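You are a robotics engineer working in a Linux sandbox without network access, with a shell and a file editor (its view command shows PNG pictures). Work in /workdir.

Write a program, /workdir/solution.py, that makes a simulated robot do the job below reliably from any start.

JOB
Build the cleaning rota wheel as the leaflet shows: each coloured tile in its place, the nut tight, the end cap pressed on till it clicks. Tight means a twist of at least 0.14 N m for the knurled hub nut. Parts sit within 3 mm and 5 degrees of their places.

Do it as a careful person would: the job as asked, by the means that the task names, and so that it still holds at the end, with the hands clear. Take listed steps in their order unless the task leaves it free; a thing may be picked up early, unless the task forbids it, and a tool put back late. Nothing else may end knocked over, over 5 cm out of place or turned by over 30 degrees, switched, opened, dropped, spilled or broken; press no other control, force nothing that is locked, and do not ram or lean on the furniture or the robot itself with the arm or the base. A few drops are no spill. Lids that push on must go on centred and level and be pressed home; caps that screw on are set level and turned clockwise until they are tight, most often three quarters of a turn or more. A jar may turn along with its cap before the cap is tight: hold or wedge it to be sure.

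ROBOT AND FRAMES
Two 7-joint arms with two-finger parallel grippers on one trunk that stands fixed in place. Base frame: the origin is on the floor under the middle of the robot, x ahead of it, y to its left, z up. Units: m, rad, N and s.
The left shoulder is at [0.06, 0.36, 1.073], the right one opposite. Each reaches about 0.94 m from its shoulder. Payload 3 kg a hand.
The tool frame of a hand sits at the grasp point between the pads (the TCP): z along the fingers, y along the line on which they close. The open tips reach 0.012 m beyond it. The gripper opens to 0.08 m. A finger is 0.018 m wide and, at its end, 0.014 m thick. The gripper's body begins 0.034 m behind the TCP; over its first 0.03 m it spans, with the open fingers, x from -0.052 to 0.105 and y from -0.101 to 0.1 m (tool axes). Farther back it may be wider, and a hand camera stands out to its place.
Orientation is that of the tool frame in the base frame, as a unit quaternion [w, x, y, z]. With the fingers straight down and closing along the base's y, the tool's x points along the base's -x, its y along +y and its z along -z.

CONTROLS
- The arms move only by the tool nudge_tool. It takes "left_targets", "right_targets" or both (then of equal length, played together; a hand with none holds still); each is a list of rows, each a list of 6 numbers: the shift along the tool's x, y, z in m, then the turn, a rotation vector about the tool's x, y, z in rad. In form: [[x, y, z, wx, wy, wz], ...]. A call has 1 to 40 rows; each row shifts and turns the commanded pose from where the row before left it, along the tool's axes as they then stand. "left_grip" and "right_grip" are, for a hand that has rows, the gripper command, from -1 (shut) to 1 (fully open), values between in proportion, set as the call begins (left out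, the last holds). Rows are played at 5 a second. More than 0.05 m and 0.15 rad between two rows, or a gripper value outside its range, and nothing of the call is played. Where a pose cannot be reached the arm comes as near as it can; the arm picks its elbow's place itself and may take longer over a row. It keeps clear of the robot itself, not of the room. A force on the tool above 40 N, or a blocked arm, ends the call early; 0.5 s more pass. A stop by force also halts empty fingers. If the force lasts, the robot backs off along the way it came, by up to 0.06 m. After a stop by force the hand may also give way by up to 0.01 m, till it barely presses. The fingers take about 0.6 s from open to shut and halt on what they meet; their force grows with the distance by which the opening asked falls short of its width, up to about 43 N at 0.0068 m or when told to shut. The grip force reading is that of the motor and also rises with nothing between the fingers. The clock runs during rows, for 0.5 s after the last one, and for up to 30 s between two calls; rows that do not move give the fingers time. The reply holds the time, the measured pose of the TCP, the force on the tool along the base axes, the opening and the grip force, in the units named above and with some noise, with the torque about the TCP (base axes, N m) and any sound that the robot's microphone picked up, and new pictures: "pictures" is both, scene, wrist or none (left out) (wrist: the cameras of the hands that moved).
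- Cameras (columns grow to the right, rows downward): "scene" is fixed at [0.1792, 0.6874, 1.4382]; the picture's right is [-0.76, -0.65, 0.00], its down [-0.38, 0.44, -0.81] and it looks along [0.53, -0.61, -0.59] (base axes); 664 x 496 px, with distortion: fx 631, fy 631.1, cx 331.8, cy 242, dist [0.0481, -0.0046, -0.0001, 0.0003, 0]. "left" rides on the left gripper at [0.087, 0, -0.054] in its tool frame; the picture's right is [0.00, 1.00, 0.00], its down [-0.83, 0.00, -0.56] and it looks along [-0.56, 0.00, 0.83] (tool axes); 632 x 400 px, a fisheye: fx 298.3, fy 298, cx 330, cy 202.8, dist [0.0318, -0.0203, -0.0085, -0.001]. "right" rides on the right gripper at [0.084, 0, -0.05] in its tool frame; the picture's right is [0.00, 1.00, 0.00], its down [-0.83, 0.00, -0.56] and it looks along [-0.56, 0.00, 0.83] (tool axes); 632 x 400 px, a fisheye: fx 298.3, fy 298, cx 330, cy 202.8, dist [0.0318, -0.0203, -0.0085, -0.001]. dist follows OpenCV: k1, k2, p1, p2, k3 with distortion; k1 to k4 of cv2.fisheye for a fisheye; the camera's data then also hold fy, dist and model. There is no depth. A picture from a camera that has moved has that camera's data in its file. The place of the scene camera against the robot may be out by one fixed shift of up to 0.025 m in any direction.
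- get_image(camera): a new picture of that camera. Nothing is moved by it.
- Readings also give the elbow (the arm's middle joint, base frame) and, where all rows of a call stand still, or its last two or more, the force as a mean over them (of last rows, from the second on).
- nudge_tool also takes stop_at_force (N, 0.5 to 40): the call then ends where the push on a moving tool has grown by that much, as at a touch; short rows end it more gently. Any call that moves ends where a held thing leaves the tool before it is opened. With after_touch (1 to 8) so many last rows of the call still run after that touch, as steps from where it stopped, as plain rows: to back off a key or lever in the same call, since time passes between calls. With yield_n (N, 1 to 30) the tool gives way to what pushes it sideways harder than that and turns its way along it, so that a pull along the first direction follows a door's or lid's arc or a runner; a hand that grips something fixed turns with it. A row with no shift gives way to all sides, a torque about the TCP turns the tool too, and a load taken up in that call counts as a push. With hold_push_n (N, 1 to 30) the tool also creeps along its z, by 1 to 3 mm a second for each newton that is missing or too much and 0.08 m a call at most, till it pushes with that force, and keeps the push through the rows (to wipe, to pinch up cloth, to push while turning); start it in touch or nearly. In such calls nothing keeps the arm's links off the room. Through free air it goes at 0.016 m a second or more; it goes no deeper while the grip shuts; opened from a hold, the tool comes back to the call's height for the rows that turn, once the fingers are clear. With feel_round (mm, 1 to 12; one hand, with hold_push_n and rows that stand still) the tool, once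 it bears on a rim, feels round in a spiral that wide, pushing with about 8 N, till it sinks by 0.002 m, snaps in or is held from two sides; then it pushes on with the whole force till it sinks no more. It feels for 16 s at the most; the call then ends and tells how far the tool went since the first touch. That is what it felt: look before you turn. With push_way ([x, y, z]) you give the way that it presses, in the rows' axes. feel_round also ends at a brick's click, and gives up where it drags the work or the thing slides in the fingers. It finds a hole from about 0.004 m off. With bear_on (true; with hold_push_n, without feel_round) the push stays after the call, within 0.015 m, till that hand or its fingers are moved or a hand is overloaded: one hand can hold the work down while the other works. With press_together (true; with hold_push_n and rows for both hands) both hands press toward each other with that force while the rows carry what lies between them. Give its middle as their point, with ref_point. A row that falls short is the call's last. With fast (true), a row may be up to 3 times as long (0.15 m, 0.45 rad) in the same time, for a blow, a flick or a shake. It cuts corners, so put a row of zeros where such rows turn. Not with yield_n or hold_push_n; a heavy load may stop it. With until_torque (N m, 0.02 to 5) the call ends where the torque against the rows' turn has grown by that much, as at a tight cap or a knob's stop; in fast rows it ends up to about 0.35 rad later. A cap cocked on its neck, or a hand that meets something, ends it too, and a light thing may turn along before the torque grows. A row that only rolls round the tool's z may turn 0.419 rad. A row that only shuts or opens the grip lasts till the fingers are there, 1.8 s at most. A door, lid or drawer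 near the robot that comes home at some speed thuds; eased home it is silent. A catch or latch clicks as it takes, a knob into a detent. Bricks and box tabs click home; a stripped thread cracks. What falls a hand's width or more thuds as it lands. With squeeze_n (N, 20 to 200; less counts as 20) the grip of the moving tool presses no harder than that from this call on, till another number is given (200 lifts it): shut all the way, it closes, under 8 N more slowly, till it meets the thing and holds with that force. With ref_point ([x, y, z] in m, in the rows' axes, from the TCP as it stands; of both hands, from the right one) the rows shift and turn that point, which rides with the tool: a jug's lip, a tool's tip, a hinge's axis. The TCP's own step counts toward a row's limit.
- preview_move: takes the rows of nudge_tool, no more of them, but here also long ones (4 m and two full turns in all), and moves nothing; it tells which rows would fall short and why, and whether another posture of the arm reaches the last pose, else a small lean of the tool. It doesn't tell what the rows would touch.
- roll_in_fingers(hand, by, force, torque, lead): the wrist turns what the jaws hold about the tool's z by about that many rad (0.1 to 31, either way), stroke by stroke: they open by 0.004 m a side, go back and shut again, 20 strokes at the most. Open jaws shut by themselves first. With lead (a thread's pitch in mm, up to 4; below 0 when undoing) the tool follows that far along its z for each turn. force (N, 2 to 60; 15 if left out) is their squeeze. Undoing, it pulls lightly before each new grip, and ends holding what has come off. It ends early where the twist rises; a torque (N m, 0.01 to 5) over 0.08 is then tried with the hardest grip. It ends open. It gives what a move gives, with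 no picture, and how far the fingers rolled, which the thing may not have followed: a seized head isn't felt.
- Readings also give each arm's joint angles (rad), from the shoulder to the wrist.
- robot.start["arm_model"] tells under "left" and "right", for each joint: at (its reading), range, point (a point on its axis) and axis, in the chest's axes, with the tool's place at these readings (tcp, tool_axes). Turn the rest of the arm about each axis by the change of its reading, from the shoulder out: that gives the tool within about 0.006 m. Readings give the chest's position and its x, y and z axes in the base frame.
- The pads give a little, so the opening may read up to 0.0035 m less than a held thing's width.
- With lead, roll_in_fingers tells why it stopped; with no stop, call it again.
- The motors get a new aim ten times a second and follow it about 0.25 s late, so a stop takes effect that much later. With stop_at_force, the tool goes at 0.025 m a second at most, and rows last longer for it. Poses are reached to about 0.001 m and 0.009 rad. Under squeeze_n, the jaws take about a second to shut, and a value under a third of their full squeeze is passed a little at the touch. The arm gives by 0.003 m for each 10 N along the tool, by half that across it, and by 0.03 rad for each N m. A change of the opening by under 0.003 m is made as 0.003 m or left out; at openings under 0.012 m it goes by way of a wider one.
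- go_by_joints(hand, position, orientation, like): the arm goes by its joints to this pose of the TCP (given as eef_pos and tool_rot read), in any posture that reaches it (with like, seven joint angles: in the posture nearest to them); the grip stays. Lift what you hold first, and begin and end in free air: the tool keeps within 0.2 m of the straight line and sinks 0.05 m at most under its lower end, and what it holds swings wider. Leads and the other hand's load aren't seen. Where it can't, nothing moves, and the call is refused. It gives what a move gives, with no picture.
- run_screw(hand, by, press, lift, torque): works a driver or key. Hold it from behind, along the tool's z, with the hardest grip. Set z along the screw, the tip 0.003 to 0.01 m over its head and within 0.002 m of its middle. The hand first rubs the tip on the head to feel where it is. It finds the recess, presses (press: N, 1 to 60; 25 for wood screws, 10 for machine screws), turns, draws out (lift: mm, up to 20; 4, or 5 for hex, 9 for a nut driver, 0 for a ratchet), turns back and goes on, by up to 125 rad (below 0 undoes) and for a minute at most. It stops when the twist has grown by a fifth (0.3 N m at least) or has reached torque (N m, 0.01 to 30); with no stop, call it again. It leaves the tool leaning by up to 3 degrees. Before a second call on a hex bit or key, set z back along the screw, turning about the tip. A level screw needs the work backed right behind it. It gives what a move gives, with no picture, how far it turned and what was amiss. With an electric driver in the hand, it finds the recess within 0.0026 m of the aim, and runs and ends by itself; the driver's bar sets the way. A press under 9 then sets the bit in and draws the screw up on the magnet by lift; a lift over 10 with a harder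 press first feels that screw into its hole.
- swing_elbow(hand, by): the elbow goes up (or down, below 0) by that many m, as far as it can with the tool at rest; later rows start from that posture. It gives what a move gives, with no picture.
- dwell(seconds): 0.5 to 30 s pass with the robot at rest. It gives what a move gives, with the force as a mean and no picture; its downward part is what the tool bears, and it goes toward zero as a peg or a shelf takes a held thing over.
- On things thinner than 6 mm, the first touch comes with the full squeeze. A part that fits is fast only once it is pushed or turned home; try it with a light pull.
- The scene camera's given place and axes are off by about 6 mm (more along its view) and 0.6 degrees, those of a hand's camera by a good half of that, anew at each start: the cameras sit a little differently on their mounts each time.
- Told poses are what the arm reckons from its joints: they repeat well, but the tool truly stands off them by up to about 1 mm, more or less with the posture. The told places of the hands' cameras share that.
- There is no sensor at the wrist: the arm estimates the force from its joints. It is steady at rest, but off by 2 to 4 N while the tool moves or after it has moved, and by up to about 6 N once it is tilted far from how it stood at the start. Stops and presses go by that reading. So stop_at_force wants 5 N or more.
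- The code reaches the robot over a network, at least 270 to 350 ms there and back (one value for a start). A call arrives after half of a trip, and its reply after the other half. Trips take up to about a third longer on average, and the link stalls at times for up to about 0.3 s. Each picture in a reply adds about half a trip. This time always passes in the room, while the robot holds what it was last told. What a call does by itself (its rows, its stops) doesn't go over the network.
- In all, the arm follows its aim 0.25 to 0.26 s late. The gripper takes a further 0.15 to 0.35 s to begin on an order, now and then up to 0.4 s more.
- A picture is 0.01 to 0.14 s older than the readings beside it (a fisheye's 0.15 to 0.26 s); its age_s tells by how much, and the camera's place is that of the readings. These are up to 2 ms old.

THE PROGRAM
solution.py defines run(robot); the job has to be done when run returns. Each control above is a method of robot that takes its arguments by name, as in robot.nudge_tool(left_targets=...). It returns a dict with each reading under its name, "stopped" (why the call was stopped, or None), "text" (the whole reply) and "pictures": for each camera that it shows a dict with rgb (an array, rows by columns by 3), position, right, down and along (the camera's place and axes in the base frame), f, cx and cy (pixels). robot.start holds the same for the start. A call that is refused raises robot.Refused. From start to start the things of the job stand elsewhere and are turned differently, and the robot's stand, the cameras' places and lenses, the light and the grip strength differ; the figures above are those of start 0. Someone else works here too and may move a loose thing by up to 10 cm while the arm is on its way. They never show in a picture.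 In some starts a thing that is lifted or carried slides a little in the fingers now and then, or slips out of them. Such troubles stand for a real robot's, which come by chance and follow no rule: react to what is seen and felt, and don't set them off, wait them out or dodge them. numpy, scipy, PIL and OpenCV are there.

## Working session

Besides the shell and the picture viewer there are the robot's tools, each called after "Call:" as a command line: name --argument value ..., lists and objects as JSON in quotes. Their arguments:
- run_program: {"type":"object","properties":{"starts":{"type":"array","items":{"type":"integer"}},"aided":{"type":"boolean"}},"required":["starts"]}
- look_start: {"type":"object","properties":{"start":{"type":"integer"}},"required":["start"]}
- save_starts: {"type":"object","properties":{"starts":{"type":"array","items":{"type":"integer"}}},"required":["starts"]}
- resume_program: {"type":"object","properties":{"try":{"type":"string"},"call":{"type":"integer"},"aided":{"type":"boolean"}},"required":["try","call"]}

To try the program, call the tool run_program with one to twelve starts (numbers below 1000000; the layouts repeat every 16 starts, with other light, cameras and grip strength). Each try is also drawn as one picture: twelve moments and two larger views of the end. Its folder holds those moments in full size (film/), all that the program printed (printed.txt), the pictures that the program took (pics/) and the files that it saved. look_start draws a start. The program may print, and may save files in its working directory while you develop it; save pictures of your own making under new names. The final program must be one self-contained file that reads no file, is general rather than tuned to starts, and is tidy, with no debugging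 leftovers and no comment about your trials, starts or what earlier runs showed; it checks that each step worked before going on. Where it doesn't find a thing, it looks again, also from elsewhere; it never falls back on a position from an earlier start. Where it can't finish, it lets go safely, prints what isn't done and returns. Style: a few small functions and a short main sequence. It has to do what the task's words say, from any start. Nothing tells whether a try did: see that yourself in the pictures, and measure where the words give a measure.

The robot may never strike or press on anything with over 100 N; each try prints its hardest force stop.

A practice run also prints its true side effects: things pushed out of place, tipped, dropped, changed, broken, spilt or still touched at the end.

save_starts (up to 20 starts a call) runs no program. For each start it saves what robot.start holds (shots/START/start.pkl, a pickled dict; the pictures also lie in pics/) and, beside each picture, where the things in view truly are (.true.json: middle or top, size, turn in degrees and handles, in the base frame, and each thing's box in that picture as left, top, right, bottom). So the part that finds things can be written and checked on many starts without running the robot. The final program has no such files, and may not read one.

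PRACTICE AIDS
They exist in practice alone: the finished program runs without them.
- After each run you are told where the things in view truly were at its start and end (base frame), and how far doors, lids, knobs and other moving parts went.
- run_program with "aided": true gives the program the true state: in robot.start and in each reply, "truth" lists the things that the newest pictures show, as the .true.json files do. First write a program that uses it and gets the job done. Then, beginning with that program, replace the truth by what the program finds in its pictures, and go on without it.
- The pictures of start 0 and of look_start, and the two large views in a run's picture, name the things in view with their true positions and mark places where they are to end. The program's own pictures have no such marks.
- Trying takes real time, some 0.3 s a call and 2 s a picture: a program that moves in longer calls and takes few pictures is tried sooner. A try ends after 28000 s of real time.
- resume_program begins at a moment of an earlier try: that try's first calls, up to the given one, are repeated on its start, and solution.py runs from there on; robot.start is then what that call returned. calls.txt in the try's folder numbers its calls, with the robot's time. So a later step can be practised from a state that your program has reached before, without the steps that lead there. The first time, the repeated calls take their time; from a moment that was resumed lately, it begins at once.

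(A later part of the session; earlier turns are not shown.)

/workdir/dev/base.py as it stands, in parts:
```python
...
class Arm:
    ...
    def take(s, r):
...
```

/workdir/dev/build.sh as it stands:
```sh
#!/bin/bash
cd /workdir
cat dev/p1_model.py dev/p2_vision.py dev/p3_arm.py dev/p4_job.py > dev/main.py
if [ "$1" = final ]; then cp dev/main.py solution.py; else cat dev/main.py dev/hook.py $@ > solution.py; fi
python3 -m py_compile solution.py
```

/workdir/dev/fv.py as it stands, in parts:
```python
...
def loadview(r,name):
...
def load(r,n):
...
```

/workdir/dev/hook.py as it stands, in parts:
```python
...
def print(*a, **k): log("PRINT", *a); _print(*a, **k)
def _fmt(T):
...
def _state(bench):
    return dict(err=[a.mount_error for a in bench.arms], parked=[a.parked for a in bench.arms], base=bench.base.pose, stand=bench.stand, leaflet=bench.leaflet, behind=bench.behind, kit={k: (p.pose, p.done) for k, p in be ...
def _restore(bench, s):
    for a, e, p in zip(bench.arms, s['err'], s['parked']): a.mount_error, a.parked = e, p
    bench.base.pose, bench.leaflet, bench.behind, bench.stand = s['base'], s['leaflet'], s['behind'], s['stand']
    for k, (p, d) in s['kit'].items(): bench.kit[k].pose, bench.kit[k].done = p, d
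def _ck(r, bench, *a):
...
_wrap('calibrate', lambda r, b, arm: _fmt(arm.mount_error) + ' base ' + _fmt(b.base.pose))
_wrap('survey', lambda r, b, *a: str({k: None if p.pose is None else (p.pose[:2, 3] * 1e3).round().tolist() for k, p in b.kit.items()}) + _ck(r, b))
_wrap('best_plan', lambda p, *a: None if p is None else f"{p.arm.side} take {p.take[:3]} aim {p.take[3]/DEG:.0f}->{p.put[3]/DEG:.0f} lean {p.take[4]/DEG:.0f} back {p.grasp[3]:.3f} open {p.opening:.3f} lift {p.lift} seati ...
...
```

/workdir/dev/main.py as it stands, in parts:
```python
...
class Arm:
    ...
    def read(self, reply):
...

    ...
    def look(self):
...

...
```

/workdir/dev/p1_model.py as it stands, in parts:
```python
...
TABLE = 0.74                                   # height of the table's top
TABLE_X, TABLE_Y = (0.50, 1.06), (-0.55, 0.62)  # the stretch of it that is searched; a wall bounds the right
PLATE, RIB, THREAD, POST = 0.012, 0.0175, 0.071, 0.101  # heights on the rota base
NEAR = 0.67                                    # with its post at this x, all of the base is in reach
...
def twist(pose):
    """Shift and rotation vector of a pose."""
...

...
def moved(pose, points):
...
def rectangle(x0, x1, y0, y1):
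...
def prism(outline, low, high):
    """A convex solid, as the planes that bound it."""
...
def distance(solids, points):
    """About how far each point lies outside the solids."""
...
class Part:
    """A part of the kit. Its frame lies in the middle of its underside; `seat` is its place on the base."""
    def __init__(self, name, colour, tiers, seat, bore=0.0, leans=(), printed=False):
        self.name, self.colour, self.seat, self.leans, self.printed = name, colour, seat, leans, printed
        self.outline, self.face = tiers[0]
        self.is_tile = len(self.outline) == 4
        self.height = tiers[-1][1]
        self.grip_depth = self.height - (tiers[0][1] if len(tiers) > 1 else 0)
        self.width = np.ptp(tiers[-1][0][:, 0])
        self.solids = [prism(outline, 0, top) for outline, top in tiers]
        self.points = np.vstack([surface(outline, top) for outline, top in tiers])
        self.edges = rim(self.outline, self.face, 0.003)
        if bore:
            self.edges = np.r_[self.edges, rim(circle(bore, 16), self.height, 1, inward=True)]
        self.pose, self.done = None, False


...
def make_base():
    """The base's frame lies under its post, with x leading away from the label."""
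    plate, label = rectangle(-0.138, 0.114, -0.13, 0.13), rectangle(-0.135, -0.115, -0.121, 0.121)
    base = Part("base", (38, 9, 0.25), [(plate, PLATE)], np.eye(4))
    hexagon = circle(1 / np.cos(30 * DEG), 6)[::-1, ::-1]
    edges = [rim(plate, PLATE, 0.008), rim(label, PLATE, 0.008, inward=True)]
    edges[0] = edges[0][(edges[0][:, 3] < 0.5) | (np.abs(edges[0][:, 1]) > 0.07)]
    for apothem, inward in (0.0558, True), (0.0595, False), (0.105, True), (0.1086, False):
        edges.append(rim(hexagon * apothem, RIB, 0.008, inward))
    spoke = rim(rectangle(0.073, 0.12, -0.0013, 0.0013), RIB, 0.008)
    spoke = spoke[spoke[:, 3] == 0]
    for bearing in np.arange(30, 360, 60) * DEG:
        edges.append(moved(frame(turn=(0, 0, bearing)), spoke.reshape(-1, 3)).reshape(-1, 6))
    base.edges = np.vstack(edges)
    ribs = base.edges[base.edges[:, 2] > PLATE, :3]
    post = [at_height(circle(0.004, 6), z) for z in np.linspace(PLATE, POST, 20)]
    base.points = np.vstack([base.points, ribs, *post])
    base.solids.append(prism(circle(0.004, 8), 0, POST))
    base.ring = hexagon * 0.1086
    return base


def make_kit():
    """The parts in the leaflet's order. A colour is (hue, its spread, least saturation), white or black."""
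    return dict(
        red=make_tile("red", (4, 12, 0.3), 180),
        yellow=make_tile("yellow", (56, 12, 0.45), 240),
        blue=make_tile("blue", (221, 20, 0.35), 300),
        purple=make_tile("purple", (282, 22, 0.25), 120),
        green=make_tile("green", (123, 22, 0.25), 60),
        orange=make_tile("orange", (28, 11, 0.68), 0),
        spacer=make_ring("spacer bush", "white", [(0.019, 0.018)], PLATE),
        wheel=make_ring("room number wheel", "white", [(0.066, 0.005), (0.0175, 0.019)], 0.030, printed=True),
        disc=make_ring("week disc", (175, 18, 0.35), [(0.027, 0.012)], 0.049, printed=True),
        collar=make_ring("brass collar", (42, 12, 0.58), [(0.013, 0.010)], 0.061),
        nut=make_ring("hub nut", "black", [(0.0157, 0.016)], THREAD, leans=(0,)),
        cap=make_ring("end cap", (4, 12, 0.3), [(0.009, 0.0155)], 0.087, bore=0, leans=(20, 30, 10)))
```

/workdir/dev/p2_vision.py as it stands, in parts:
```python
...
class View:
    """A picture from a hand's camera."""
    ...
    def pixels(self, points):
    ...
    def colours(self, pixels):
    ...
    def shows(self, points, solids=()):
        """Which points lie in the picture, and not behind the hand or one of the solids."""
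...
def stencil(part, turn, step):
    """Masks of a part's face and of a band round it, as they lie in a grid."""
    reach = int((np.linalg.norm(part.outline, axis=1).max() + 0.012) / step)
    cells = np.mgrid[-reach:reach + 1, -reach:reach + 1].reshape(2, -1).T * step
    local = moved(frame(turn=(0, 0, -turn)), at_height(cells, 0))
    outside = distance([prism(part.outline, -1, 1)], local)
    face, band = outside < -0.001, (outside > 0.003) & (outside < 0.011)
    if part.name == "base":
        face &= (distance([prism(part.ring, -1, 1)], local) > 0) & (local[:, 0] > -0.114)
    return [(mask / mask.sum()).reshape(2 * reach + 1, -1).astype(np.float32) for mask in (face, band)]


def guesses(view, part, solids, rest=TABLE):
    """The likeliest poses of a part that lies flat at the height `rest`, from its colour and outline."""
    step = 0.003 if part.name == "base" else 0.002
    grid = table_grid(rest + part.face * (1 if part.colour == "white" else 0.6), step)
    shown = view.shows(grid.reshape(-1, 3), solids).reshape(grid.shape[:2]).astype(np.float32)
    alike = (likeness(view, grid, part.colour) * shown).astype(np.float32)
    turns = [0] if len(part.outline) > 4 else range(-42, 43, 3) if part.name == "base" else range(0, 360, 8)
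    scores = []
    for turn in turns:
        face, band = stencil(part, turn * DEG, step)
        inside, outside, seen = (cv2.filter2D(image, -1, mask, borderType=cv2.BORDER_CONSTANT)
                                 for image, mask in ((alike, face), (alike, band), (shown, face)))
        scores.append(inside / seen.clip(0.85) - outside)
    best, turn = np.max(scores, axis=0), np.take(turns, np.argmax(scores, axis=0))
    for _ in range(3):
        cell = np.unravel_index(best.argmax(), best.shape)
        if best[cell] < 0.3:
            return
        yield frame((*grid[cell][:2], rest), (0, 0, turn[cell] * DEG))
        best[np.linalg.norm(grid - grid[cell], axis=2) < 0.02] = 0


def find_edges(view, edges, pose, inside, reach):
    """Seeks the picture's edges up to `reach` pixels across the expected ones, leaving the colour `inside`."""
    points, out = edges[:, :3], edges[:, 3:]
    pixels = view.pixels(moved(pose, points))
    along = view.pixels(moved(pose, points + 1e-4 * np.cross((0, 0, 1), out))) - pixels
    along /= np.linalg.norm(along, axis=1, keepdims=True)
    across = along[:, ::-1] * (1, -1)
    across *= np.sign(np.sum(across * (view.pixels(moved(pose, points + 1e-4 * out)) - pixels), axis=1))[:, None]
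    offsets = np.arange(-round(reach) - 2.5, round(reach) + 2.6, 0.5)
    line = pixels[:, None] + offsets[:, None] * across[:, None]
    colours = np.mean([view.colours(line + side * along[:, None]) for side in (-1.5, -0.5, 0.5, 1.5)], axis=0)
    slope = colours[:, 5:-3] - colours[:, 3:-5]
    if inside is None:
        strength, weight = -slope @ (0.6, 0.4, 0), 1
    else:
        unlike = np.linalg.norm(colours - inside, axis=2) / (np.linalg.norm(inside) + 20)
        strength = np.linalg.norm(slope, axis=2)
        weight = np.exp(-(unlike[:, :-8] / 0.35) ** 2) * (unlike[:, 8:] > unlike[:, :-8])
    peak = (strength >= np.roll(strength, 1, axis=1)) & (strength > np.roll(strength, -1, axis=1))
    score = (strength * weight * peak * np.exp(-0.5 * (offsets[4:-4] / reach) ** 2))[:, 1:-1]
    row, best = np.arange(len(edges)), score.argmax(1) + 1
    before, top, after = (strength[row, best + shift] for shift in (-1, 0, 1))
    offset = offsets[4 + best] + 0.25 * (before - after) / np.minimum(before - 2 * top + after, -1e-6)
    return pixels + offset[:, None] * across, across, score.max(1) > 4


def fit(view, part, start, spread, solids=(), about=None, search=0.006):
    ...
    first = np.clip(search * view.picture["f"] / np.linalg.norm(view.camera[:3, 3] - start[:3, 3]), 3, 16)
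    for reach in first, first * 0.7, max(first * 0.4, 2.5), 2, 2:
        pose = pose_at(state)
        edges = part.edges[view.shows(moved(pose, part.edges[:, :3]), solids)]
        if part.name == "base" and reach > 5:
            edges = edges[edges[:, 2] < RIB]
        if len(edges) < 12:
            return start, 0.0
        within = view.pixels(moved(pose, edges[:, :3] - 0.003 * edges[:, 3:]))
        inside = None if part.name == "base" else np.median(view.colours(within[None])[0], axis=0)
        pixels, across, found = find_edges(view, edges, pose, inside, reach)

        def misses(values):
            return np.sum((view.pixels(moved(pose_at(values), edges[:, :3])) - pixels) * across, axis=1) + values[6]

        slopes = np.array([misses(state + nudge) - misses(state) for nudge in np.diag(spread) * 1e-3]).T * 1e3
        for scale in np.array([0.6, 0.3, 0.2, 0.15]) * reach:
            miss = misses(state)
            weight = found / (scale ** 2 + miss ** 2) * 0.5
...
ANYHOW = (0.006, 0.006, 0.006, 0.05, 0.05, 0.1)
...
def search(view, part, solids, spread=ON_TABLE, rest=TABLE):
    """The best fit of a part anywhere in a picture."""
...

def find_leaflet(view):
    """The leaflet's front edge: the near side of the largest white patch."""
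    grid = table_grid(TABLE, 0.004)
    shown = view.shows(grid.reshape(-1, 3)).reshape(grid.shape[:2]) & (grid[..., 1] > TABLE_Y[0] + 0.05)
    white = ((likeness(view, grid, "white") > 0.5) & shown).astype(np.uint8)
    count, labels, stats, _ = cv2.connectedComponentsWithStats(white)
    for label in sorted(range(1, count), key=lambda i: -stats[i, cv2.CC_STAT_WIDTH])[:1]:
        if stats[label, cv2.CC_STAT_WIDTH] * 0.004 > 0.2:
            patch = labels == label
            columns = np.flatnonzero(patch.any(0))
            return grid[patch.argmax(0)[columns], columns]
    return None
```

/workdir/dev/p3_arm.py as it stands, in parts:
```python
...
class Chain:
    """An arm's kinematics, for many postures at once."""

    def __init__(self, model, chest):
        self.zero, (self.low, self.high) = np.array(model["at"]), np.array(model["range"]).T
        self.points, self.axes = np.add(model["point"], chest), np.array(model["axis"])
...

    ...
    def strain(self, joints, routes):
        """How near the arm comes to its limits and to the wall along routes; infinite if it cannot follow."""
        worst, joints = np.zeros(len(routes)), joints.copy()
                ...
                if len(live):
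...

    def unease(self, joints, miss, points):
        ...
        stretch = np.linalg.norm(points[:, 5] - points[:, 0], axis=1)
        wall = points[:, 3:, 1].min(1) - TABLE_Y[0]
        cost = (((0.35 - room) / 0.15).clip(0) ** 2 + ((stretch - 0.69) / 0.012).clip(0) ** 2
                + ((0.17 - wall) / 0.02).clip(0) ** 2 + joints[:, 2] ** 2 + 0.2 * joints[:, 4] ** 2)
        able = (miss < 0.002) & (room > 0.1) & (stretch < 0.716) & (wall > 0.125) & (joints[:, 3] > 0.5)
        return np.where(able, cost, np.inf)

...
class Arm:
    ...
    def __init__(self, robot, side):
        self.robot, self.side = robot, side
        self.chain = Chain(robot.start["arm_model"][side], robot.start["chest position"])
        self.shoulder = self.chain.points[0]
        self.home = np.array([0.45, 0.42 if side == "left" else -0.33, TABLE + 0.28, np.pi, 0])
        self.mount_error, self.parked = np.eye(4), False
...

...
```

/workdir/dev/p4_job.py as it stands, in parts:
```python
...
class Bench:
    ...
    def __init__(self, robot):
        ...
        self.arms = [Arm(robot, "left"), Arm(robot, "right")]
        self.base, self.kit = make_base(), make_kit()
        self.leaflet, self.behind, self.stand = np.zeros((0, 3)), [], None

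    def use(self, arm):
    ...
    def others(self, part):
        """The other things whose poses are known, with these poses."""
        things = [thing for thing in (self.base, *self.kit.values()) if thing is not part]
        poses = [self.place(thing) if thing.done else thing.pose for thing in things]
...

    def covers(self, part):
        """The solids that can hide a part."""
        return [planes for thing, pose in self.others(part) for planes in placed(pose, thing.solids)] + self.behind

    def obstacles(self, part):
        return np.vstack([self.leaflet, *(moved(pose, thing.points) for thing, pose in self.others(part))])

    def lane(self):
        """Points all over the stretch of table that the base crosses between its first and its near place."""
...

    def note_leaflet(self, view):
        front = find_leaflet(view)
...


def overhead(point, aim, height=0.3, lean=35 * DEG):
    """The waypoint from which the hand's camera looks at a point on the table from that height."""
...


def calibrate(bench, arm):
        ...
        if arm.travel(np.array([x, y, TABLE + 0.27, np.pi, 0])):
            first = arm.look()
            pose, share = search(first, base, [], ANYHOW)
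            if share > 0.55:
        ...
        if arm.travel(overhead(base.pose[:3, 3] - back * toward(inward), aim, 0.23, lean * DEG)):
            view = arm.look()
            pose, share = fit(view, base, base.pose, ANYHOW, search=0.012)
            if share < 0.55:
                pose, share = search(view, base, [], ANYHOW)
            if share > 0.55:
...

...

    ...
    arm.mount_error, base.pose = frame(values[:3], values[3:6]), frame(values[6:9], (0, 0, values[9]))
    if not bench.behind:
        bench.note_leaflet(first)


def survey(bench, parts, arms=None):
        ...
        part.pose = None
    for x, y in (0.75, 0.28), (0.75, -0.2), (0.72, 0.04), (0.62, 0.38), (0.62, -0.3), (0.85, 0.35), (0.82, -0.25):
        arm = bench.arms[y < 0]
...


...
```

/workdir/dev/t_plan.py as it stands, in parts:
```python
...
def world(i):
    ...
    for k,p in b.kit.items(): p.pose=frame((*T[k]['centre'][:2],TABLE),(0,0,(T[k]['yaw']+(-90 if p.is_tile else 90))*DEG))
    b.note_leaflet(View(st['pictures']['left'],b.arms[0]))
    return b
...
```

```bash
cd /workdir; python3 - <<'E'
s=open('dev/p1_model.py').read()
s=s.replace("0.012, 0.0175, 0.071, 0.101","0.014, 0.0198, 0.073, 0.101").replace("0.019)], 0.030,","0.019)], 0.032,").replace("0.012)], 0.049","0.012)], 0.051").replace("0.010)], 0.061","0.010)], 0.063").replace("0.0155)], 0.087","0.0155)], 0.089")
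open('dev/p1_model.py','w').write(s)
s=open('dev/p2_vision.py').read()
s=s.replace('''        within = view.pixels(moved(pose, edges[:, :3] - 0.003 * edges[:, 3:]))
        inside = None if part.name == "base" else np.median(view.colours(within[None])[0], axis=0)
''','''        inside = None if part.name == "base" else face_colours(view, edges, pose)
''')
s=s.replace('''        unlike = np.linalg.norm(colours - inside, axis=2) / (np.linalg.norm(inside) + 20)
''','''        unlike = np.linalg.norm(colours - inside[:, None], axis=2) / (np.linalg.norm(inside, axis=1)[:, None] + 20)
''')
s=s.replace('''def find_edges(''','''def face_colours(view, edges, pose):
    """The colour of a face just inside each of its edges: one hue, but lit or shaded as the picture shows."""
    samples = view.colours(view.pixels(moved(pose, edges[:, :3] - 0.003 * edges[:, 3:]))[None])[0]
    usual = np.median(samples, axis=0)
    nearest = np.linalg.norm(edges[:, None, :3] - edges[:, :3], axis=2).argsort(1)[:, :7]
    return np.outer(np.median((samples.sum(1) / (usual.sum() + 1))[nearest], axis=1).clip(0.2, 1.6), usual)


def find_edges(''')
open('dev/p2_vision.py','w').write(s)
E
dev/build.sh; python3 dev/fv.py 7 53 54 56 63 71 72 59 51 27 42 >/tmp/o.txt; cat /tmp/o.txt; python3 - <<'E'
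exec(open('dev/fv.py').read().split("if __name__")[0])
s=pickle.load(open('runs/007_start0/state34.pkl','rb')); print(s['leaflet'][:60:6],len(s['behind']))
ims=[loadview(7,n).rgb.astype(np.uint8) for n in ('v0003','v0018','v0034','v0005')]
cv2.imwrite('/tmp/w.png',np.vstack([np.hstack(ims[:2]),np.hstack(ims[2:])])[...,::-1])
E
```

```text
53 red tile was 0.64 now 0.92 [756.27 269.19 738.99] tilt 0.6
54 red tile was 0.66 now 0.87 [612.24  39.03 781.2 ] tilt 0.9
56 red tile was 0.65 now 0.92 [611.16  40.43 772.2 ] tilt 1.5
63 yellow tile was 0.77 now 0.98 [752.82 419.9  739.02] tilt 0.9
71 blue tile was 0.75 now 0.80 [ 673.98 -193.09  738.58] tilt 1.1
72 blue tile was 0.48 now 0.82 [732.72 -34.06 782.17] tilt 0.5
59 red tile was 0.81 now 0.87 [610.87  39.93 752.07] tilt 0.3
51 end cap was 0.67 now 0.61 [ 945.7  -167.61  740.04] tilt 0.0
27 purple tile was 0.65 now 0.72 [ 586.56 -235.07  739.99] tilt 0.0
42 week disc was 0.89 now 0.74 [ 838.46 -286.7   739.96] tilt 0.0
[[ 0.94 -0.13  0.74]
 [ 0.93 -0.09  0.74]
 [ 0.92 -0.04  0.74]
 [ 0.92  0.01  0.74]
 [ 0.92  0.06  0.74]
 [ 0.92  0.11  0.74]
 [ 0.92  0.15  0.74]
 [ 0.92  0.2   0.74]
 [ 0.93 -0.13  0.75]
 [ 0.93 -0.08  0.75]] 1
```

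View /tmp/w.png

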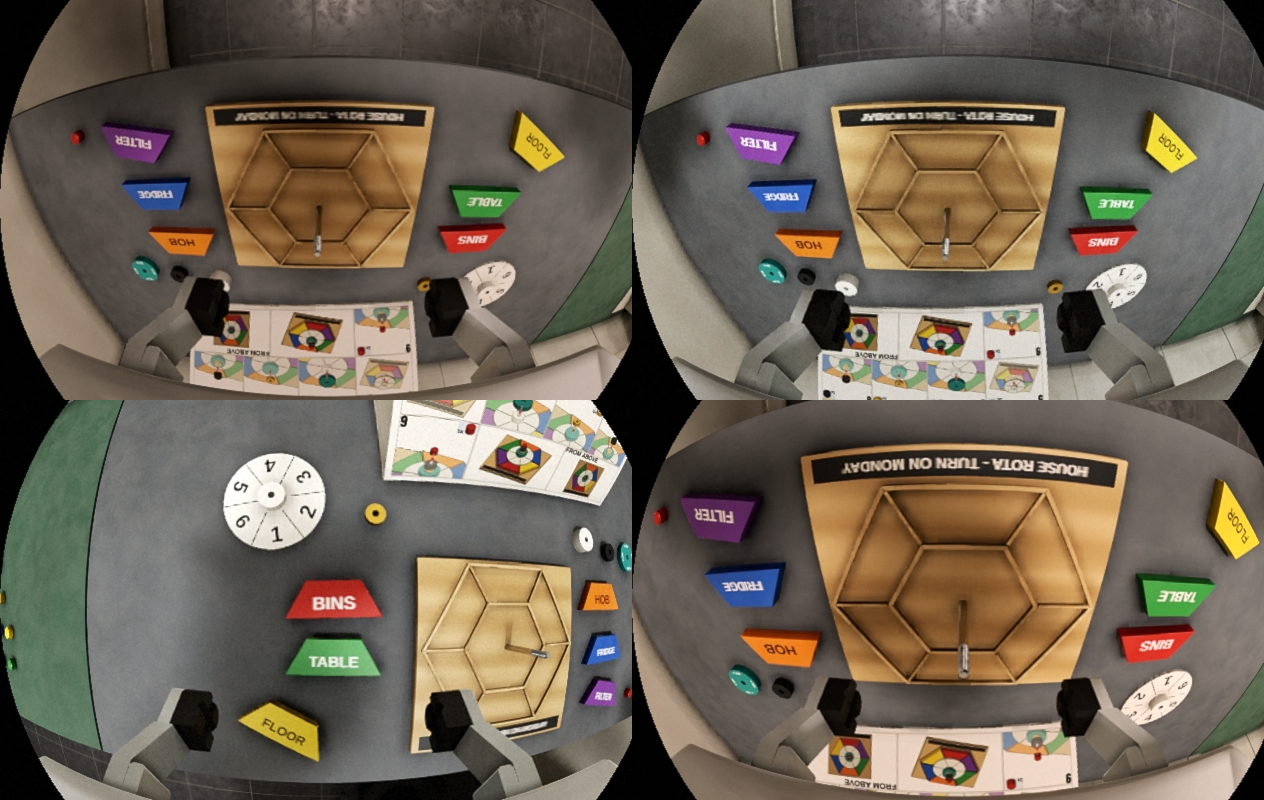

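```bash
cd /workdir; python3 - <<'E'
s=open('dev/p1_model.py').read()
s=s.replace('''        self.pose, self.done = None, False
''','''        self.turns = range(0, 360, 8) if self.is_tile else [0]   # the headings in which it is sought
        self.mottled = []                                        # where its colour tells nothing
        self.pose, self.done = None, False
''')
s=s.replace('''    base.ring = hexagon * 0.1086
    return base
''','''    base.turns, base.mottled = range(-42, 43, 3), [prism(hexagon * 0.1086, -1, 1), prism(label, -1, 1)]
    return base


def make_leaflet():
    """The leaflet leans back from its lower edge, in the middle of which its frame lies."""
    leaflet = Part("leaflet", "white", [(rectangle(0, 0.018, -0.21, 0.21), 0.004)], None)
    leaflet.turns, leaflet.mottled = range(-30, 31, 2), [prism(rectangle(0.018, 0.1, -0.3, 0.3), -1, 1)]
    leaflet.points = np.array([(0.45 * z, y, z) for y in np.linspace(-0.215, 0.215, 44) for z in np.arange(0, 0.27, 0.01)])
    leaflet.solids = [np.array([(-0.91, 0, 0.41, 0), (0, -1, 0, -0.21), (0, 1, 0, -0.21), (1, 0, 0, -0.2)])]
    return leaflet
''')
open('dev/p1_model.py','w').write(s)
s=open('dev/p2_vision.py').read()
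s=s.replace('''    if part.name == "base":
        face &= (distance([prism(part.ring, -1, 1)], local) > 0) & (local[:, 0] > -0.114)
    return [(mask / mask.sum()).reshape(2 * reach + 1, -1).astype(np.float32) for mask in (face, band)]
''','''    plain = distance(part.mottled, local) > 0 if part.mottled else True
    return [(mask / mask.sum()).reshape(2 * reach + 1, -1).astype(np.float32) for mask in (face & plain, band & plain)]
''')
s=s.replace('''    step = 0.003 if part.name == "base" else 0.002
''','''    step = 0.003 if part.mottled else 0.002
''').replace('''    turns = [0] if len(part.outline) > 4 else range(-42, 43, 3) if part.name == "base" else range(0, 360, 8)
''','').replace("for turn in turns:","for turn in part.turns:").replace("np.take(turns,","np.take(part.turns,")
s=s[:s.index('def find_leaflet')]
open('dev/p2_vision.py','w').write(s)
s=open('dev/p4_job.py').read()
a=s.index('    def note_leaflet'); b=s.index('def overhead')
s=s[:a].rstrip()+'\n\n\n'+s[b:]
s=s.replace('''        self.base, self.kit = make_base(), make_kit()
        self.leaflet, self.behind, self.stand = np.zeros((0, 3)), [], None
''','''        self.base, self.leaflet, self.kit = make_base(), make_leaflet(), make_kit()
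        self.stand = None
''').replace("(self.base, *self.kit.values())","(self.base, self.leaflet, *self.kit.values())").replace(" + self.behind","").replace("np.vstack([self.leaflet, *(moved(pose, thing.points) for thing, pose in self.others(part))])","np.vstack([moved(pose, thing.points) for thing, pose in self.others(part)])")
s=s.replace('''    if not bench.behind:
        bench.note_leaflet(first)
''','')
s=s.replace('''            first = arm.look()
            pose, share = search(first, base, [], ANYHOW)''','''            pose, share = search(arm.look(), base, [], ANYHOW)''')
s=s.replace("for x, y in (0.75, 0.28), (0.75, -0.2), (0.72, 0.04),","for x, y in (0.75, 0.04), (0.75, -0.2), (0.75, 0.28),")
s=s.replace('''            view = arm.look()
            for part in missing:''','''            view = arm.look()
            if bench.leaflet.pose is None:
                bench.leaflet.pose = next(guesses(view, bench.leaflet, []), None)
            for part in missing:''')
open('dev/p4_job.py','w').write(s)
s=open('dev/hook.py').read()
s=s.replace("leaflet=bench.leaflet, behind=bench.behind,","leaflet=bench.leaflet.pose,").replace("bench.base.pose, bench.leaflet, bench.behind, bench.stand = s['base'], s['leaflet'], s['behind'], s['stand']","bench.base.pose, bench.leaflet.pose, bench.stand = s['base'], s['leaflet'], s['stand']").replace("for k, p in b.kit.items()}) + _ck(r, b))","for k, p in b.kit.items()}) + ' leaflet ' + ('None' if b.leaflet.pose is None else _fmt(b.leaflet.pose)) + _ck(r, b))")
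open('dev/hook.py','w').write(s)
s=open('dev/t_plan.py').read()
s=s.replace("b.note_leaflet(View(st['pictures']['left'],b.arms[0]))","b.leaflet.pose=next(guesses(View(st['pictures']['left'],b.arms[0]),b.leaflet,[]),None)")
open('dev/t_plan.py','w').write(s)
E
dev/build.sh; python3 - <<'E'
exec(open('dev/fv.py').read().split("if __name__")[0])
L=make_leaflet()
for n in ('v0003','v0018','v0034','v0005'):
    t=time.time(); p=next(guesses(loadview(7,n),L,[]),None); print(n,None if p is None else twist(p),time.time()-t)
exec(open('dev/t_plan.py').read().split("if __name__")[0])
for i in range(16):
    b=world(i); print(i,None if b.leaflet.pose is None else twist(b.leaflet.pose)*[1,1,1,1,1,57.3])
E
```

```text
v0003 [0.91 0.01 0.74 0.   0.   0.03] 0.6066343784332275
v0018 [0.92 0.01 0.74 0.   0.   0.03] 0.5551326274871826
v0034 [ 0.92 -0.03  0.74  0.    0.    0.03] 0.5334124565124512
v0005 [0.91 0.03 0.74 0.   0.   0.03] 0.5610663890838623
0 [ 0.92 -0.03  0.74  0.    0.    2.  ]
1 [ 0.92  0.    0.74  0.    0.   -8.  ]
2 [0.96 0.01 0.74 0.   0.   8.  ]
3 [ 0.93 -0.01  0.74  0.    0.    4.  ]
4 [ 0.94 -0.05  0.74  0.    0.   -8.  ]
5 [ 0.96  0.    0.74  0.    0.   -2.  ]
6 [ 0.95 -0.05  0.74  0.    0.    6.  ]
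7 [ 0.93 -0.09  0.74  0.    0.   12.  ]
8 [ 0.97  0.01  0.74  0.    0.   -4.  ]
9 [0.91 0.01 0.74 0.   0.   2.  ]
10 [ 0.96  0.02  0.74  0.    0.   -8.  ]
11 [0.96 0.03 0.74 0.   0.   6.  ]
12 [ 0.92 -0.1   0.74  0.    0.    0.  ]
13 [ 0.98  0.03  0.74  0.    0.   -2.  ]
14 [0.9  0.03 0.74 0.   0.   2.  ]
15 [0.93 0.05 0.74 0.   0.   4.  ]
```

Call:
run_program --starts '[4]' --aided true

```text
start 4: the program ran to its end; ended at 284 s after 132 calls; force stops 0; side effects: none; picture: runs/008_start4/film.png
truly, at the start (base frame, m): rota base middle [0.736, 0.055, 0.79], turned -88.0 degrees; red chore tile middle [0.784, 0.307, 0.748], turned -87.0 degrees; yellow chore tile middle [0.602, 0.331, 0.748], turned -87.0 degrees; blue chore tile middle [0.696, -0.181, 0.748], turned -95.0 degrees; orange chore tile middle [0.77, -0.164, 0.748], turned -94.0 degrees; green chore tile middle [0.702, 0.305, 0.748], turned -71.0 degrees; purple chore tile middle [0.603, -0.19, 0.748], turned -75.0 degrees; spacer bush middle [0.832, -0.144, 0.749], turned -84.0 degrees; room number wheel middle [0.944, 0.291, 0.749], turned -91.0 degrees; week disc middle [0.861, -0.227, 0.746], turned -98.0 degrees; brass collar middle [0.847, 0.229, 0.745], turned -97.0 degrees; knurled hub nut middle [0.777, -0.303, 0.748], turned -91.0 degrees; end cap middle [0.622, -0.302, 0.748], turned -88.0 degrees
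truly, at the end (base frame, m): rota base middle [0.736, 0.055, 0.79], turned -88.0 degrees; red chore tile middle [0.666, 0.052, 0.762], turned -88.0 degrees; yellow chore tile middle [0.71, -0.017, 0.762], turned -28.0 degrees; blue chore tile middle [0.792, -0.014, 0.762], turned 32.0 degrees; orange chore tile middle [0.77, -0.164, 0.748], turned -94.0 degrees; green chore tile middle [0.702, 0.305, 0.748], turned -71.0 degrees; purple chore tile middle [0.591, -0.179, 0.748], turned -150.0 degrees; spacer bush middle [0.832, -0.144, 0.749], turned -84.0 degrees; room number wheel middle [0.944, 0.291, 0.749], turned -91.0 degrees; week disc middle [0.861, -0.227, 0.746], turned -98.0 degrees; brass collar middle [0.847, 0.229, 0.745], turned -97.0 degrees; knurled hub nut middle [0.777, -0.303, 0.748], turned -91.0 degrees; end cap middle [0.622, -0.302, 0.748], turned -88.0 degrees
the left hand did not get to the purple tile
Traceback (most recent call last):
  File "solution.py", line 1088, in run
    try: _run(_Spy(robot))
         ~~~~^^^^^^^^^^^^^
  File "solution.py", line 1018, in run
    mount(bench, kit[name])
    ~~~~~^^^^^^^^^^^^^^^^^^
  File "solution.py", line 1068, in g
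    r = f(*a, **k)
  File "solution.py", line 974, in mount
    arm, held = plan.arm, pick(bench, plan)
                          ~~~~^^^^^^^^^^^^^
  File "solution.py", line 869, in pick
    raise Trouble(f"the {arm.side} hand did not get to the {part.name}")
<run_path>.Trouble: the left hand did not get to the purple tile
```

```bash
cd /workdir; grep -v "share=0\.[0-4]" runs/008_start4/log.txt | grep -v "^\[[0-9]\]\|^\[[12][0-9]\]" | cut -c1-230 | sed -n '1,200p' | grep -v "nudge" | tail -60; tail -25 runs/008_start4/log.txt | head -12 | cut -c1-400
```

```text
[60]   . go_by l 0  t=151.9 [0.6022, 0.3316, 0.9101] F [-0.5, -3.1, 0.4] op 0.0533 ('q', [0.093, 0.241, 0.016, 2.199, -0.38, 0.782, -1.126]) 
[63]   fit#62 yellow tile share=0.95 at [602.69 331.17 740.6 ] h=-177.0 tilt=0.1 change [-0.48  0.71  0.49] r[ 0.11  0.   -0.09]
[67]   fit#63 yellow tile share=0.96 at [603.47 330.85 740.93] h=-177.0 tilt=0.7 change [-0.45  0.36  0.33] r[ 0.49  0.39 -0.06] held [-5.76  0.45 19.76]
[71] > best_plan yellow tile
[71] < best_plan left take [0.74 0.42 0.76] aim 0->-28 lean 30 back 0.016 open 0.060 lift 0.04 seating True goal [ 0.71 -0.02] cost 0.1 q [-0.27  0.47  0.17  2.08 -0.12  0.08 -3.16] cpu 0.1
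[73]   . go_by l 0  t=179.6 [0.7359, 0.4204, 0.9102] F [0.5, 0.8, 0.3] op 0.0533 ('q', [-0.3, 0.478, 0.188, 2.077, -0.202, 0.077, -3.093]) 
[76]   fit#64 yellow tile share=1.00 at [752.65 420.39 740.66] h=-89.9 tilt=0.1 change [-0.19  0.79  0.66] r[-0.08 -0.01 -0.19]
[80]   fit#65 yellow tile share=0.97 at [752.72 420.48 740.52] h=-89.9 tilt=0.3 change [-0.65  0.07 -0.25] r[-0.21 -0.09 -0.08] held [ 2.98 -0.65 26.95]
[82]   fit#66 yellow tile share=0.90 at [711.39 -16.47 783.3 ] h=-117.7 tilt=0.8 change [-0.16 -0.6   0.43] r[-0.51  0.13 -0.1 ] held [ 2.68 -0.8  26.28]
[82]   fit#67 base share=0.91 at [748.58  55.25 740.02] h=2.1 tilt=0.0 change [-0.55 -0.13  0.06] r[-0.03  0.03  0.02]
[85]   fit#68 yellow tile share=0.97 at [709.77 -18.19 773.65] h=-118.1 tilt=0.1 change [ 0.21 -0.33 -0.03] r[ 0.08  0.06 -0.01] held [ 2.37 -0.6  26.13]
[85]   fit#69 base share=0.90 at [748.11  55.37 740.11] h=2.1 tilt=0.1 change [-0.47  0.14  0.09] r[-0.02  0.03  0.  ]
[93] > seated yellow tile left
[94]   fit#70 base share=0.85 at [748.5   55.42 740.04] h=2.1 tilt=0.1 change [ 0.38  0.03 -0.07] r[ 0.02 -0.01  0.01]
[94]   fit#71 yellow tile share=0.97 at [710.71 -16.95 755.38] h=-117.8 tilt=0.5 change [-0.59  0.43  1.27] r[-0.31  0.46  0.05]
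[94] < seated True [-0.59  0.43  1.27] r[-0.31  0.46  0.05] cpu 0.0
[94] < mount checkpoint 94 cpu 2.0
[94] > mount blue tile
[94] > best_plan blue tile
[94] < best_plan right take [ 0.7  -0.16  0.76] aim 265->392 lean 30 back 0.016 open 0.060 lift 0.04 seating True goal [ 0.79 -0.01] cost 1.3 q [ 0.77  0.74 -0.46  1.49 -0.17  1.22 -1.03] cpu 0.1
[96]   . go_by l 0  t=217.8 [0.4496, 0.4197, 1.0201] F [0.2, -1.1, 0.2] op 0.0533 ('q', [-0.124, -0.401, -0.028, 2.628, -0.016, 0.918, -0.143]) 
[97]   . go_by r 0  t=220.8 [0.6969, -0.1652, 0.91] F [-0.2, -2.0, -0.1] op 0.0799 ('q', [0.789, 0.747, -0.489, 1.492, -0.145, 1.213, -1.042]) 
[100]   fit#72 blue tile share=0.82 at [ 696.92 -181.06  740.43] h=174.9 tilt=0.0 change [-1.05  0.06  0.43] r[-0.01  0.01 -0.2 ]
[104]   fit#73 blue tile share=0.91 at [ 697.97 -181.21  741.34] h=174.4 tilt=0.8 change [-0.36  0.06  0.91] r[-0.27  0.78 -0.51] held [ 3.2  -0.36 26.18]
[106]   fit#74 blue tile share=0.89 at [792.47 -15.57 784.55] h=-58.7 tilt=0.2 change [ 1.35 -0.45 -0.79] r[-0.11 -0.68  0.04] held [ 2.4   0.98 26.65]
[106]   fit#75 base share=0.90 at [748.62  54.48 740.25] h=2.1 tilt=0.1 change [ 0.09 -0.95  0.21] r[ 0.03  0.03 -0.04]
[109]   fit#76 blue tile share=0.94 at [792.66 -14.85 773.95] h=-58.2 tilt=0.6 change [ 0.01  0.31 -0.07] r[ 0.13 -0.33  0.04] held [ 2.63  0.99 26.86]
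[109]   fit#77 base share=0.88 at [748.85  54.59 740.2 ] h=2.0 tilt=0.0 change [ 0.23  0.11 -0.06] r[-0.01 -0.05 -0.04]
[115] > seated blue tile right
[116]   fit#78 base share=0.86 at [748.89  54.73 740.26] h=2.1 tilt=0.1 change [0.04 0.14 0.06] r[-0.02  0.08  0.05]
[116]   fit#79 blue tile share=0.91 at [791.91 -14.54 754.64] h=-58.0 tilt=2.2 change [-0.72 -0.38  0.42] r[-1.82  0.96 -0.11]
[116] < seated True [-0.72 -0.38  0.42] r[-1.82  0.96 -0.11] cpu 0.1
[116] < mount checkpoint 116 cpu 0.5
[116] > mount purple tile
[116] > best_plan purple tile
[116] < best_plan right take [ 0.6  -0.19  0.76] aim -75->-150 lean 15 back 0.000 open 0.060 lift 0.04 seating False goal [ 0.59 -0.18] cost 2.5 q [ 0.37  0.3  -0.01  2.11 -0.37  0.79 -1.2 ] cpu 1.6
[118]   . go_by r 0  t=258.3 [0.6039, -0.1901, 0.9101] F [0.7, -0.8, -0.1] op 0.0533 ('q', [0.323, 0.302, 0.035, 2.112, -0.386, 0.792, -1.187]) 
[121]   fit#80 purple tile share=0.79 at [ 603.67 -190.25  740.1 ] h=-165.4 tilt=0.0 change [0.23 0.07 0.04] r[-0.03  0.02 -0.08]
[125]   fit#81 purple tile share=0.70 at [ 603.52 -190.52  741.27] h=-165.0 tilt=0.6 change [0.05 0.22 1.17] r[0.49 0.34 0.35] held [-5.75  0.05 19.51]
[129] > best_plan purple tile
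[129] < best_plan left take [ 0.58 -0.19  0.76] aim 30->32 lean 30 back 0.016 open 0.060 lift 0.04 seating True goal [0.71 0.12] cost 0.2 q [ 0.97  0.79 -0.07  1.35 -0.56  1.   -1.4 ] cpu 0.2
[131]   . go_by r 0  t=283.6 [0.45, -0.3302, 1.0199] F [0.8, 0.0, -1.0] op 0.0533 ('q', [0.15, -0.415, -0.073, 2.641, -0.037, 0.916, 0.105]) 
[131] REFUSED go_by_joints it found no way there; nothing moved
[131] PRINT the left hand did not get to the purple tile
[131] Traceback (most recent call last):
  File "solution.py", line 1088, in run
    try: _run(_Spy(robot))
         ~~~~^^^^^^^^^^^^^
  File "solution.py", line 1018, in run
    mount(bench, kit[name])
    ~~~~~^^^^^^^^^^^^^^^^^^
  File "solution.py", line 1068, in g
    r = f(*a, **k)
  File "solution.py", line 974, in mount
    arm, held = plan.arm, pick(bench, plan)
                          ~~~~^^^^^^^^^^^^^
  File "solution.py", line 869, in pick
    raise Trouble(f"the {arm.side} hand did not get to the {part.name}")
<run_path>.Trouble: the left hand did not get to the purple tile

[127]   . nudge r 7 {'stop_at_force': 7} t=275.9 [0.5907, -0.18, 0.7619] F [0.9, -0.3, 2.7] op 0.0432  
[128]   . nudge r 1 {'right_grip': 0.325} t=278.0 [0.5907, -0.1799, 0.7619] F [1.4, -0.3, -1.0] op 0.0533  
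[129]   . nudge r 2  t=279.2 [0.5903, -0.1808, 0.8057] F [1.6, -0.9, -1.3] op 0.0533  
[129] > best_plan purple tile
[129] < best_plan left take [ 0.58 -0.19  0.76] aim 30->32 lean 30 back 0.016 open 0.060 lift 0.04 seating True goal [0.71 0.12] cost 0.2 q [ 0.97  0.79 -0.07  1.35 -0.56  1.   -1.4 ] cpu 0.2
[130]   . nudge r 5  t=281.2 [0.5901, -0.181, 0.9098] F [1.5, -2.1, -0.8] op 0.0533  
[131]   . go_by r 0  t=283.6 [0.45, -0.3302, 1.0199] F [0.8, 0.0, -1.0] op 0.0533 ('q', [0.15, -0.415, -0.073, 2.641, -0.037, 0.916, 0.105]) 
[131] REFUSED go_by_joints it found no way there; nothing moved
[131] PRINT the left hand did not get to the purple tile
[131] Traceback (most recent call last):
  File "solution.py", line 1088, in run
    try: _run(_Spy(robot))
```

```bash
cd /workdir; python3 - <<'E'
s=open('dev/p3_arm.py').read()
s=s.replace('''    def __init__(self, model, chest):
''','''    def __init__(self, model, chest, lane):
        self.lane = lane   # the span of y that is free for the elbow, the wrist and the hand
''')
s=s.replace('''        wall = points[:, 3:, 1].min(1) - TABLE_Y[0]
''','''        aside = np.minimum(points[:, 3:, 1] - self.lane[0], self.lane[1] - points[:, 3:, 1]).min(1)
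''').replace("((0.17 - wall) / 0.02)","((0.045 - aside) / 0.02)").replace("(wall > 0.125)","(aside > 0)").replace("to its limits and to the wall along routes","to its limits and to the sides of its lane along routes")
s=s.replace('''        self.chain = Chain(robot.start["arm_model"][side], robot.start["chest position"])
''','''        lane, home = ((-0.13, 0.75), (0.42, 0.52)) if side == "left" else ((TABLE_Y[0] + 0.125, 0.28), (0.4, -0.36))
        self.chain = Chain(robot.start["arm_model"][side], robot.start["chest position"], lane)
''').replace('''np.array([0.45, 0.42 if side == "left" else -0.33, TABLE + 0.28, np.pi, 0])''','''np.array([*home, TABLE + 0.3, np.pi, 0])''')
open('dev/p3_arm.py','w').write(s)
E
dev/build.sh; (OMP_NUM_THREADS=1 python3 dev/t_plan.py 0 2 4 6 8 10 12 14 > /tmp/a.txt & OMP_NUM_THREADS=1 python3 dev/t_plan.py 1 3 5 7 9 11 13 15 >/tmp/b.txt; wait); cat /tmp/a.txt /tmp/b.txt | tr '|' '\n' | grep -E "^[0-9]|NONE|h121|c[4-9]\.|c[0-9][0-9]|cap|purple" | cut -c1-130
```

```text
0:  
   purple: r -102>-180 l15 o16 h40 c2.9 @[ 0.67 -0.3 ] r 0>29 l25 o16 h40 c0.6 
 cap: r 5>32 l20 o16 h40 c0.1 11s
2:  
   purple: r -83>-180 l15 o16 h40 c2.6 @[ 0.75 -0.34] r 0>24 l30 o16 h40 c0.2 
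 cap: r 16>32 l20 o16 h40 c0.1 12s
4:  
   purple: r -75>-210 l15 o16 h40 c3.2 @[ 0.59 -0.18] r -30>32 l30 o16 h40 c0.7 
 orange: r -94>-210 l15 o11 h40 c4.9 @[ 0.67 -0.18] r 150>92 l30 o16 h40 c0.3
 wheel: l -1>2 l40 o16 h121 c7.0 
 cap: r 2>31 l20 o16 h40 c0.1 9s
6:  
   purple: l -108>-120 l15 o16 h40 c2.4 @[0.71 0.46] l 60>30 l30 o16 h40 c0.3 
 wheel: l 2>0 l40 o16 h121 c6.0 
 cap: r 22>30 l20 o16 h40 c0.0 8s
8:  
 blue: r -89>22 l30 o11 h40 c4.0
   purple: r -80>-210 l15 o16 h40 c3.1 @[ 0.59 -0.18] r -30>22 l30 o16 h40 c0.6 
 cap: r -6>-5 l20 o16 h40 c0.1 9s
10:  
   purple: r -90>-210 l15 o16 h40 c3.1 @[ 0.59 -0.18] r -30>19 l30 o16 h40 c0.6 
 cap: r -4>-5 l20 o16 h40 c0.1 7s
12:  
   purple: r -88>-180 l15 o16 h40 c2.7 @[ 0.67 -0.18] r 0>30 l30 o16 h40 c0.3 
 cap: r 6>30 l20 o16 h40 c0.1 7s
14:  
   purple: r -64>-180 l15 o16 h40 c2.8 @[ 0.67 -0.18] r 0>32 l30 o16 h40 c0.4 
 orange:NONE
 cap: r 11>34 l20 o16 h40 c0.1 8s
1:  
   purple: r -71>-180 l15 o16 h40 c2.8 @[ 0.67 -0.18] r 0>24 l30 o16 h40 c0.3 
 cap: r -4>-2 l20 o16 h40 c0.1 15s
3:  
   purple: r -97>-180 l15 o16 h40 c2.7 @[ 0.67 -0.18] r 0>34 l30 o16 h40 c0.4 
   spacer: r 16>-1 l40 o16 h121 c4.1 
 cap: r -13>-3 l20 o16 h40 c0.1 12s
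5:  
   purple: l -90>-120 l15 o16 h40 c3.1 @[0.75 0.42] l 60>34 l30 o16 h40 c0.3 
 cap: r 12>30 l20 o16 h40 c0.1 7s
7:  
   purple: r -98>-150 l15 o16 h40 c3.0 @[ 0.63 -0.18] r 30>38 l25 o16 h40 c0.7 
 cap: r 11>31 l20 o16 h40 c0.1 9s
9:  
   purple: r 88>90 l30 o16 h70 c4.9 @[0.59 0.26] l 90>35 l30 o16 h40 c0.4 
 cap: r 11>33 l20 o16 h40 c0.1 8s
11:  
   purple: r -94>-180 l15 o16 h40 c2.9 @[ 0.67 -0.34] r 0>20 l25 o16 h40 c0.5 
 cap: r 8>31 l20 o16 h40 c0.1 8s
13:  
   purple: r -107>-180 l15 o16 h40 c2.6 @[ 0.67 -0.18] r 0>30 l30 o16 h40 c0.3 
 cap: r 5>33 l20 o16 h40 c0.1 8s
15:  
   purple: r -105>-210 l15 o16 h40 c3.0 @[ 0.59 -0.18] r -30>23 l30 o16 h40 c0.6 
 cap: r -8>-4 l20 o16 h40 c0.1 10s
```

Call:
run_program --starts '[4]' --aided true

```text
start 4: the program ran to its end; ended at 907 s after 489 calls; force stops 0; side effects: none; picture: runs/009_start4/film.png
truly, at the start (base frame, m): rota base middle [0.736, 0.055, 0.79], turned -88.0 degrees; red chore tile middle [0.784, 0.307, 0.748], turned -87.0 degrees; yellow chore tile middle [0.602, 0.331, 0.748], turned -87.0 degrees; blue chore tile middle [0.696, -0.181, 0.748], turned -95.0 degrees; orange chore tile middle [0.77, -0.164, 0.748], turned -94.0 degrees; green chore tile middle [0.702, 0.305, 0.748], turned -71.0 degrees; purple chore tile middle [0.603, -0.19, 0.748], turned -75.0 degrees; spacer bush middle [0.832, -0.144, 0.749], turned -84.0 degrees; room number wheel middle [0.944, 0.291, 0.749], turned -91.0 degrees; week disc middle [0.861, -0.227, 0.746], turned -98.0 degrees; brass collar middle [0.847, 0.229, 0.745], turned -97.0 degrees; knurled hub nut middle [0.777, -0.303, 0.748], turned -91.0 degrees; end cap middle [0.622, -0.302, 0.748], turned -88.0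 degrees
truly, at the end (base frame, m): rota base middle [0.662, 0.058, 0.79], turned -89.0 degrees; red chore tile middle [0.591, 0.056, 0.762], turned -89.0 degrees; yellow chore tile middle [0.635, -0.014, 0.762], turned -28.0 degrees; blue chore tile middle [0.716, -0.012, 0.762], turned 32.0 degrees; orange chore tile middle [0.756, 0.061, 0.762], turned 92.0 degrees; green chore tile middle [0.713, 0.13, 0.762], turned 152.0 degrees; purple chore tile middle [0.631, 0.129, 0.762], turned -149.0 degrees; room number wheel middle [0.673, 0.058, 0.781], turned -29.0 degrees; week disc middle [0.674, 0.058, 0.797], turned -88.0 degrees; brass collar middle [0.673, 0.058, 0.808], turned 115.0 degrees; knurled hub nut middle [0.777, -0.303, 0.748], turned -91.0 degrees; end cap middle [0.622, -0.302, 0.748], turned -88.0 degrees; leaflet middle [1.034, -0.056, 0.873], turned -97.0 degrees
the room number wheel does not lie as expected
the week disc does not lie as expected
Traceback (most recent call last):
  File "solution.py", line 1090, in run
    try: _run(_Spy(robot))
         ~~~~^^^^^^^^^^^^^
  File "solution.py", line 1024, in run
    mount(bench, kit[name])
    ~~~~~^^^^^^^^^^^^^^^^^^
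  File "solution.py", line 1070, in g
    r = f(*a, **k)
  File "solution.py", line 991, in mount
    raise Trouble(f"the {part.name} is not in its place")
<run_path>.Trouble: the brass collar is not in its place
```

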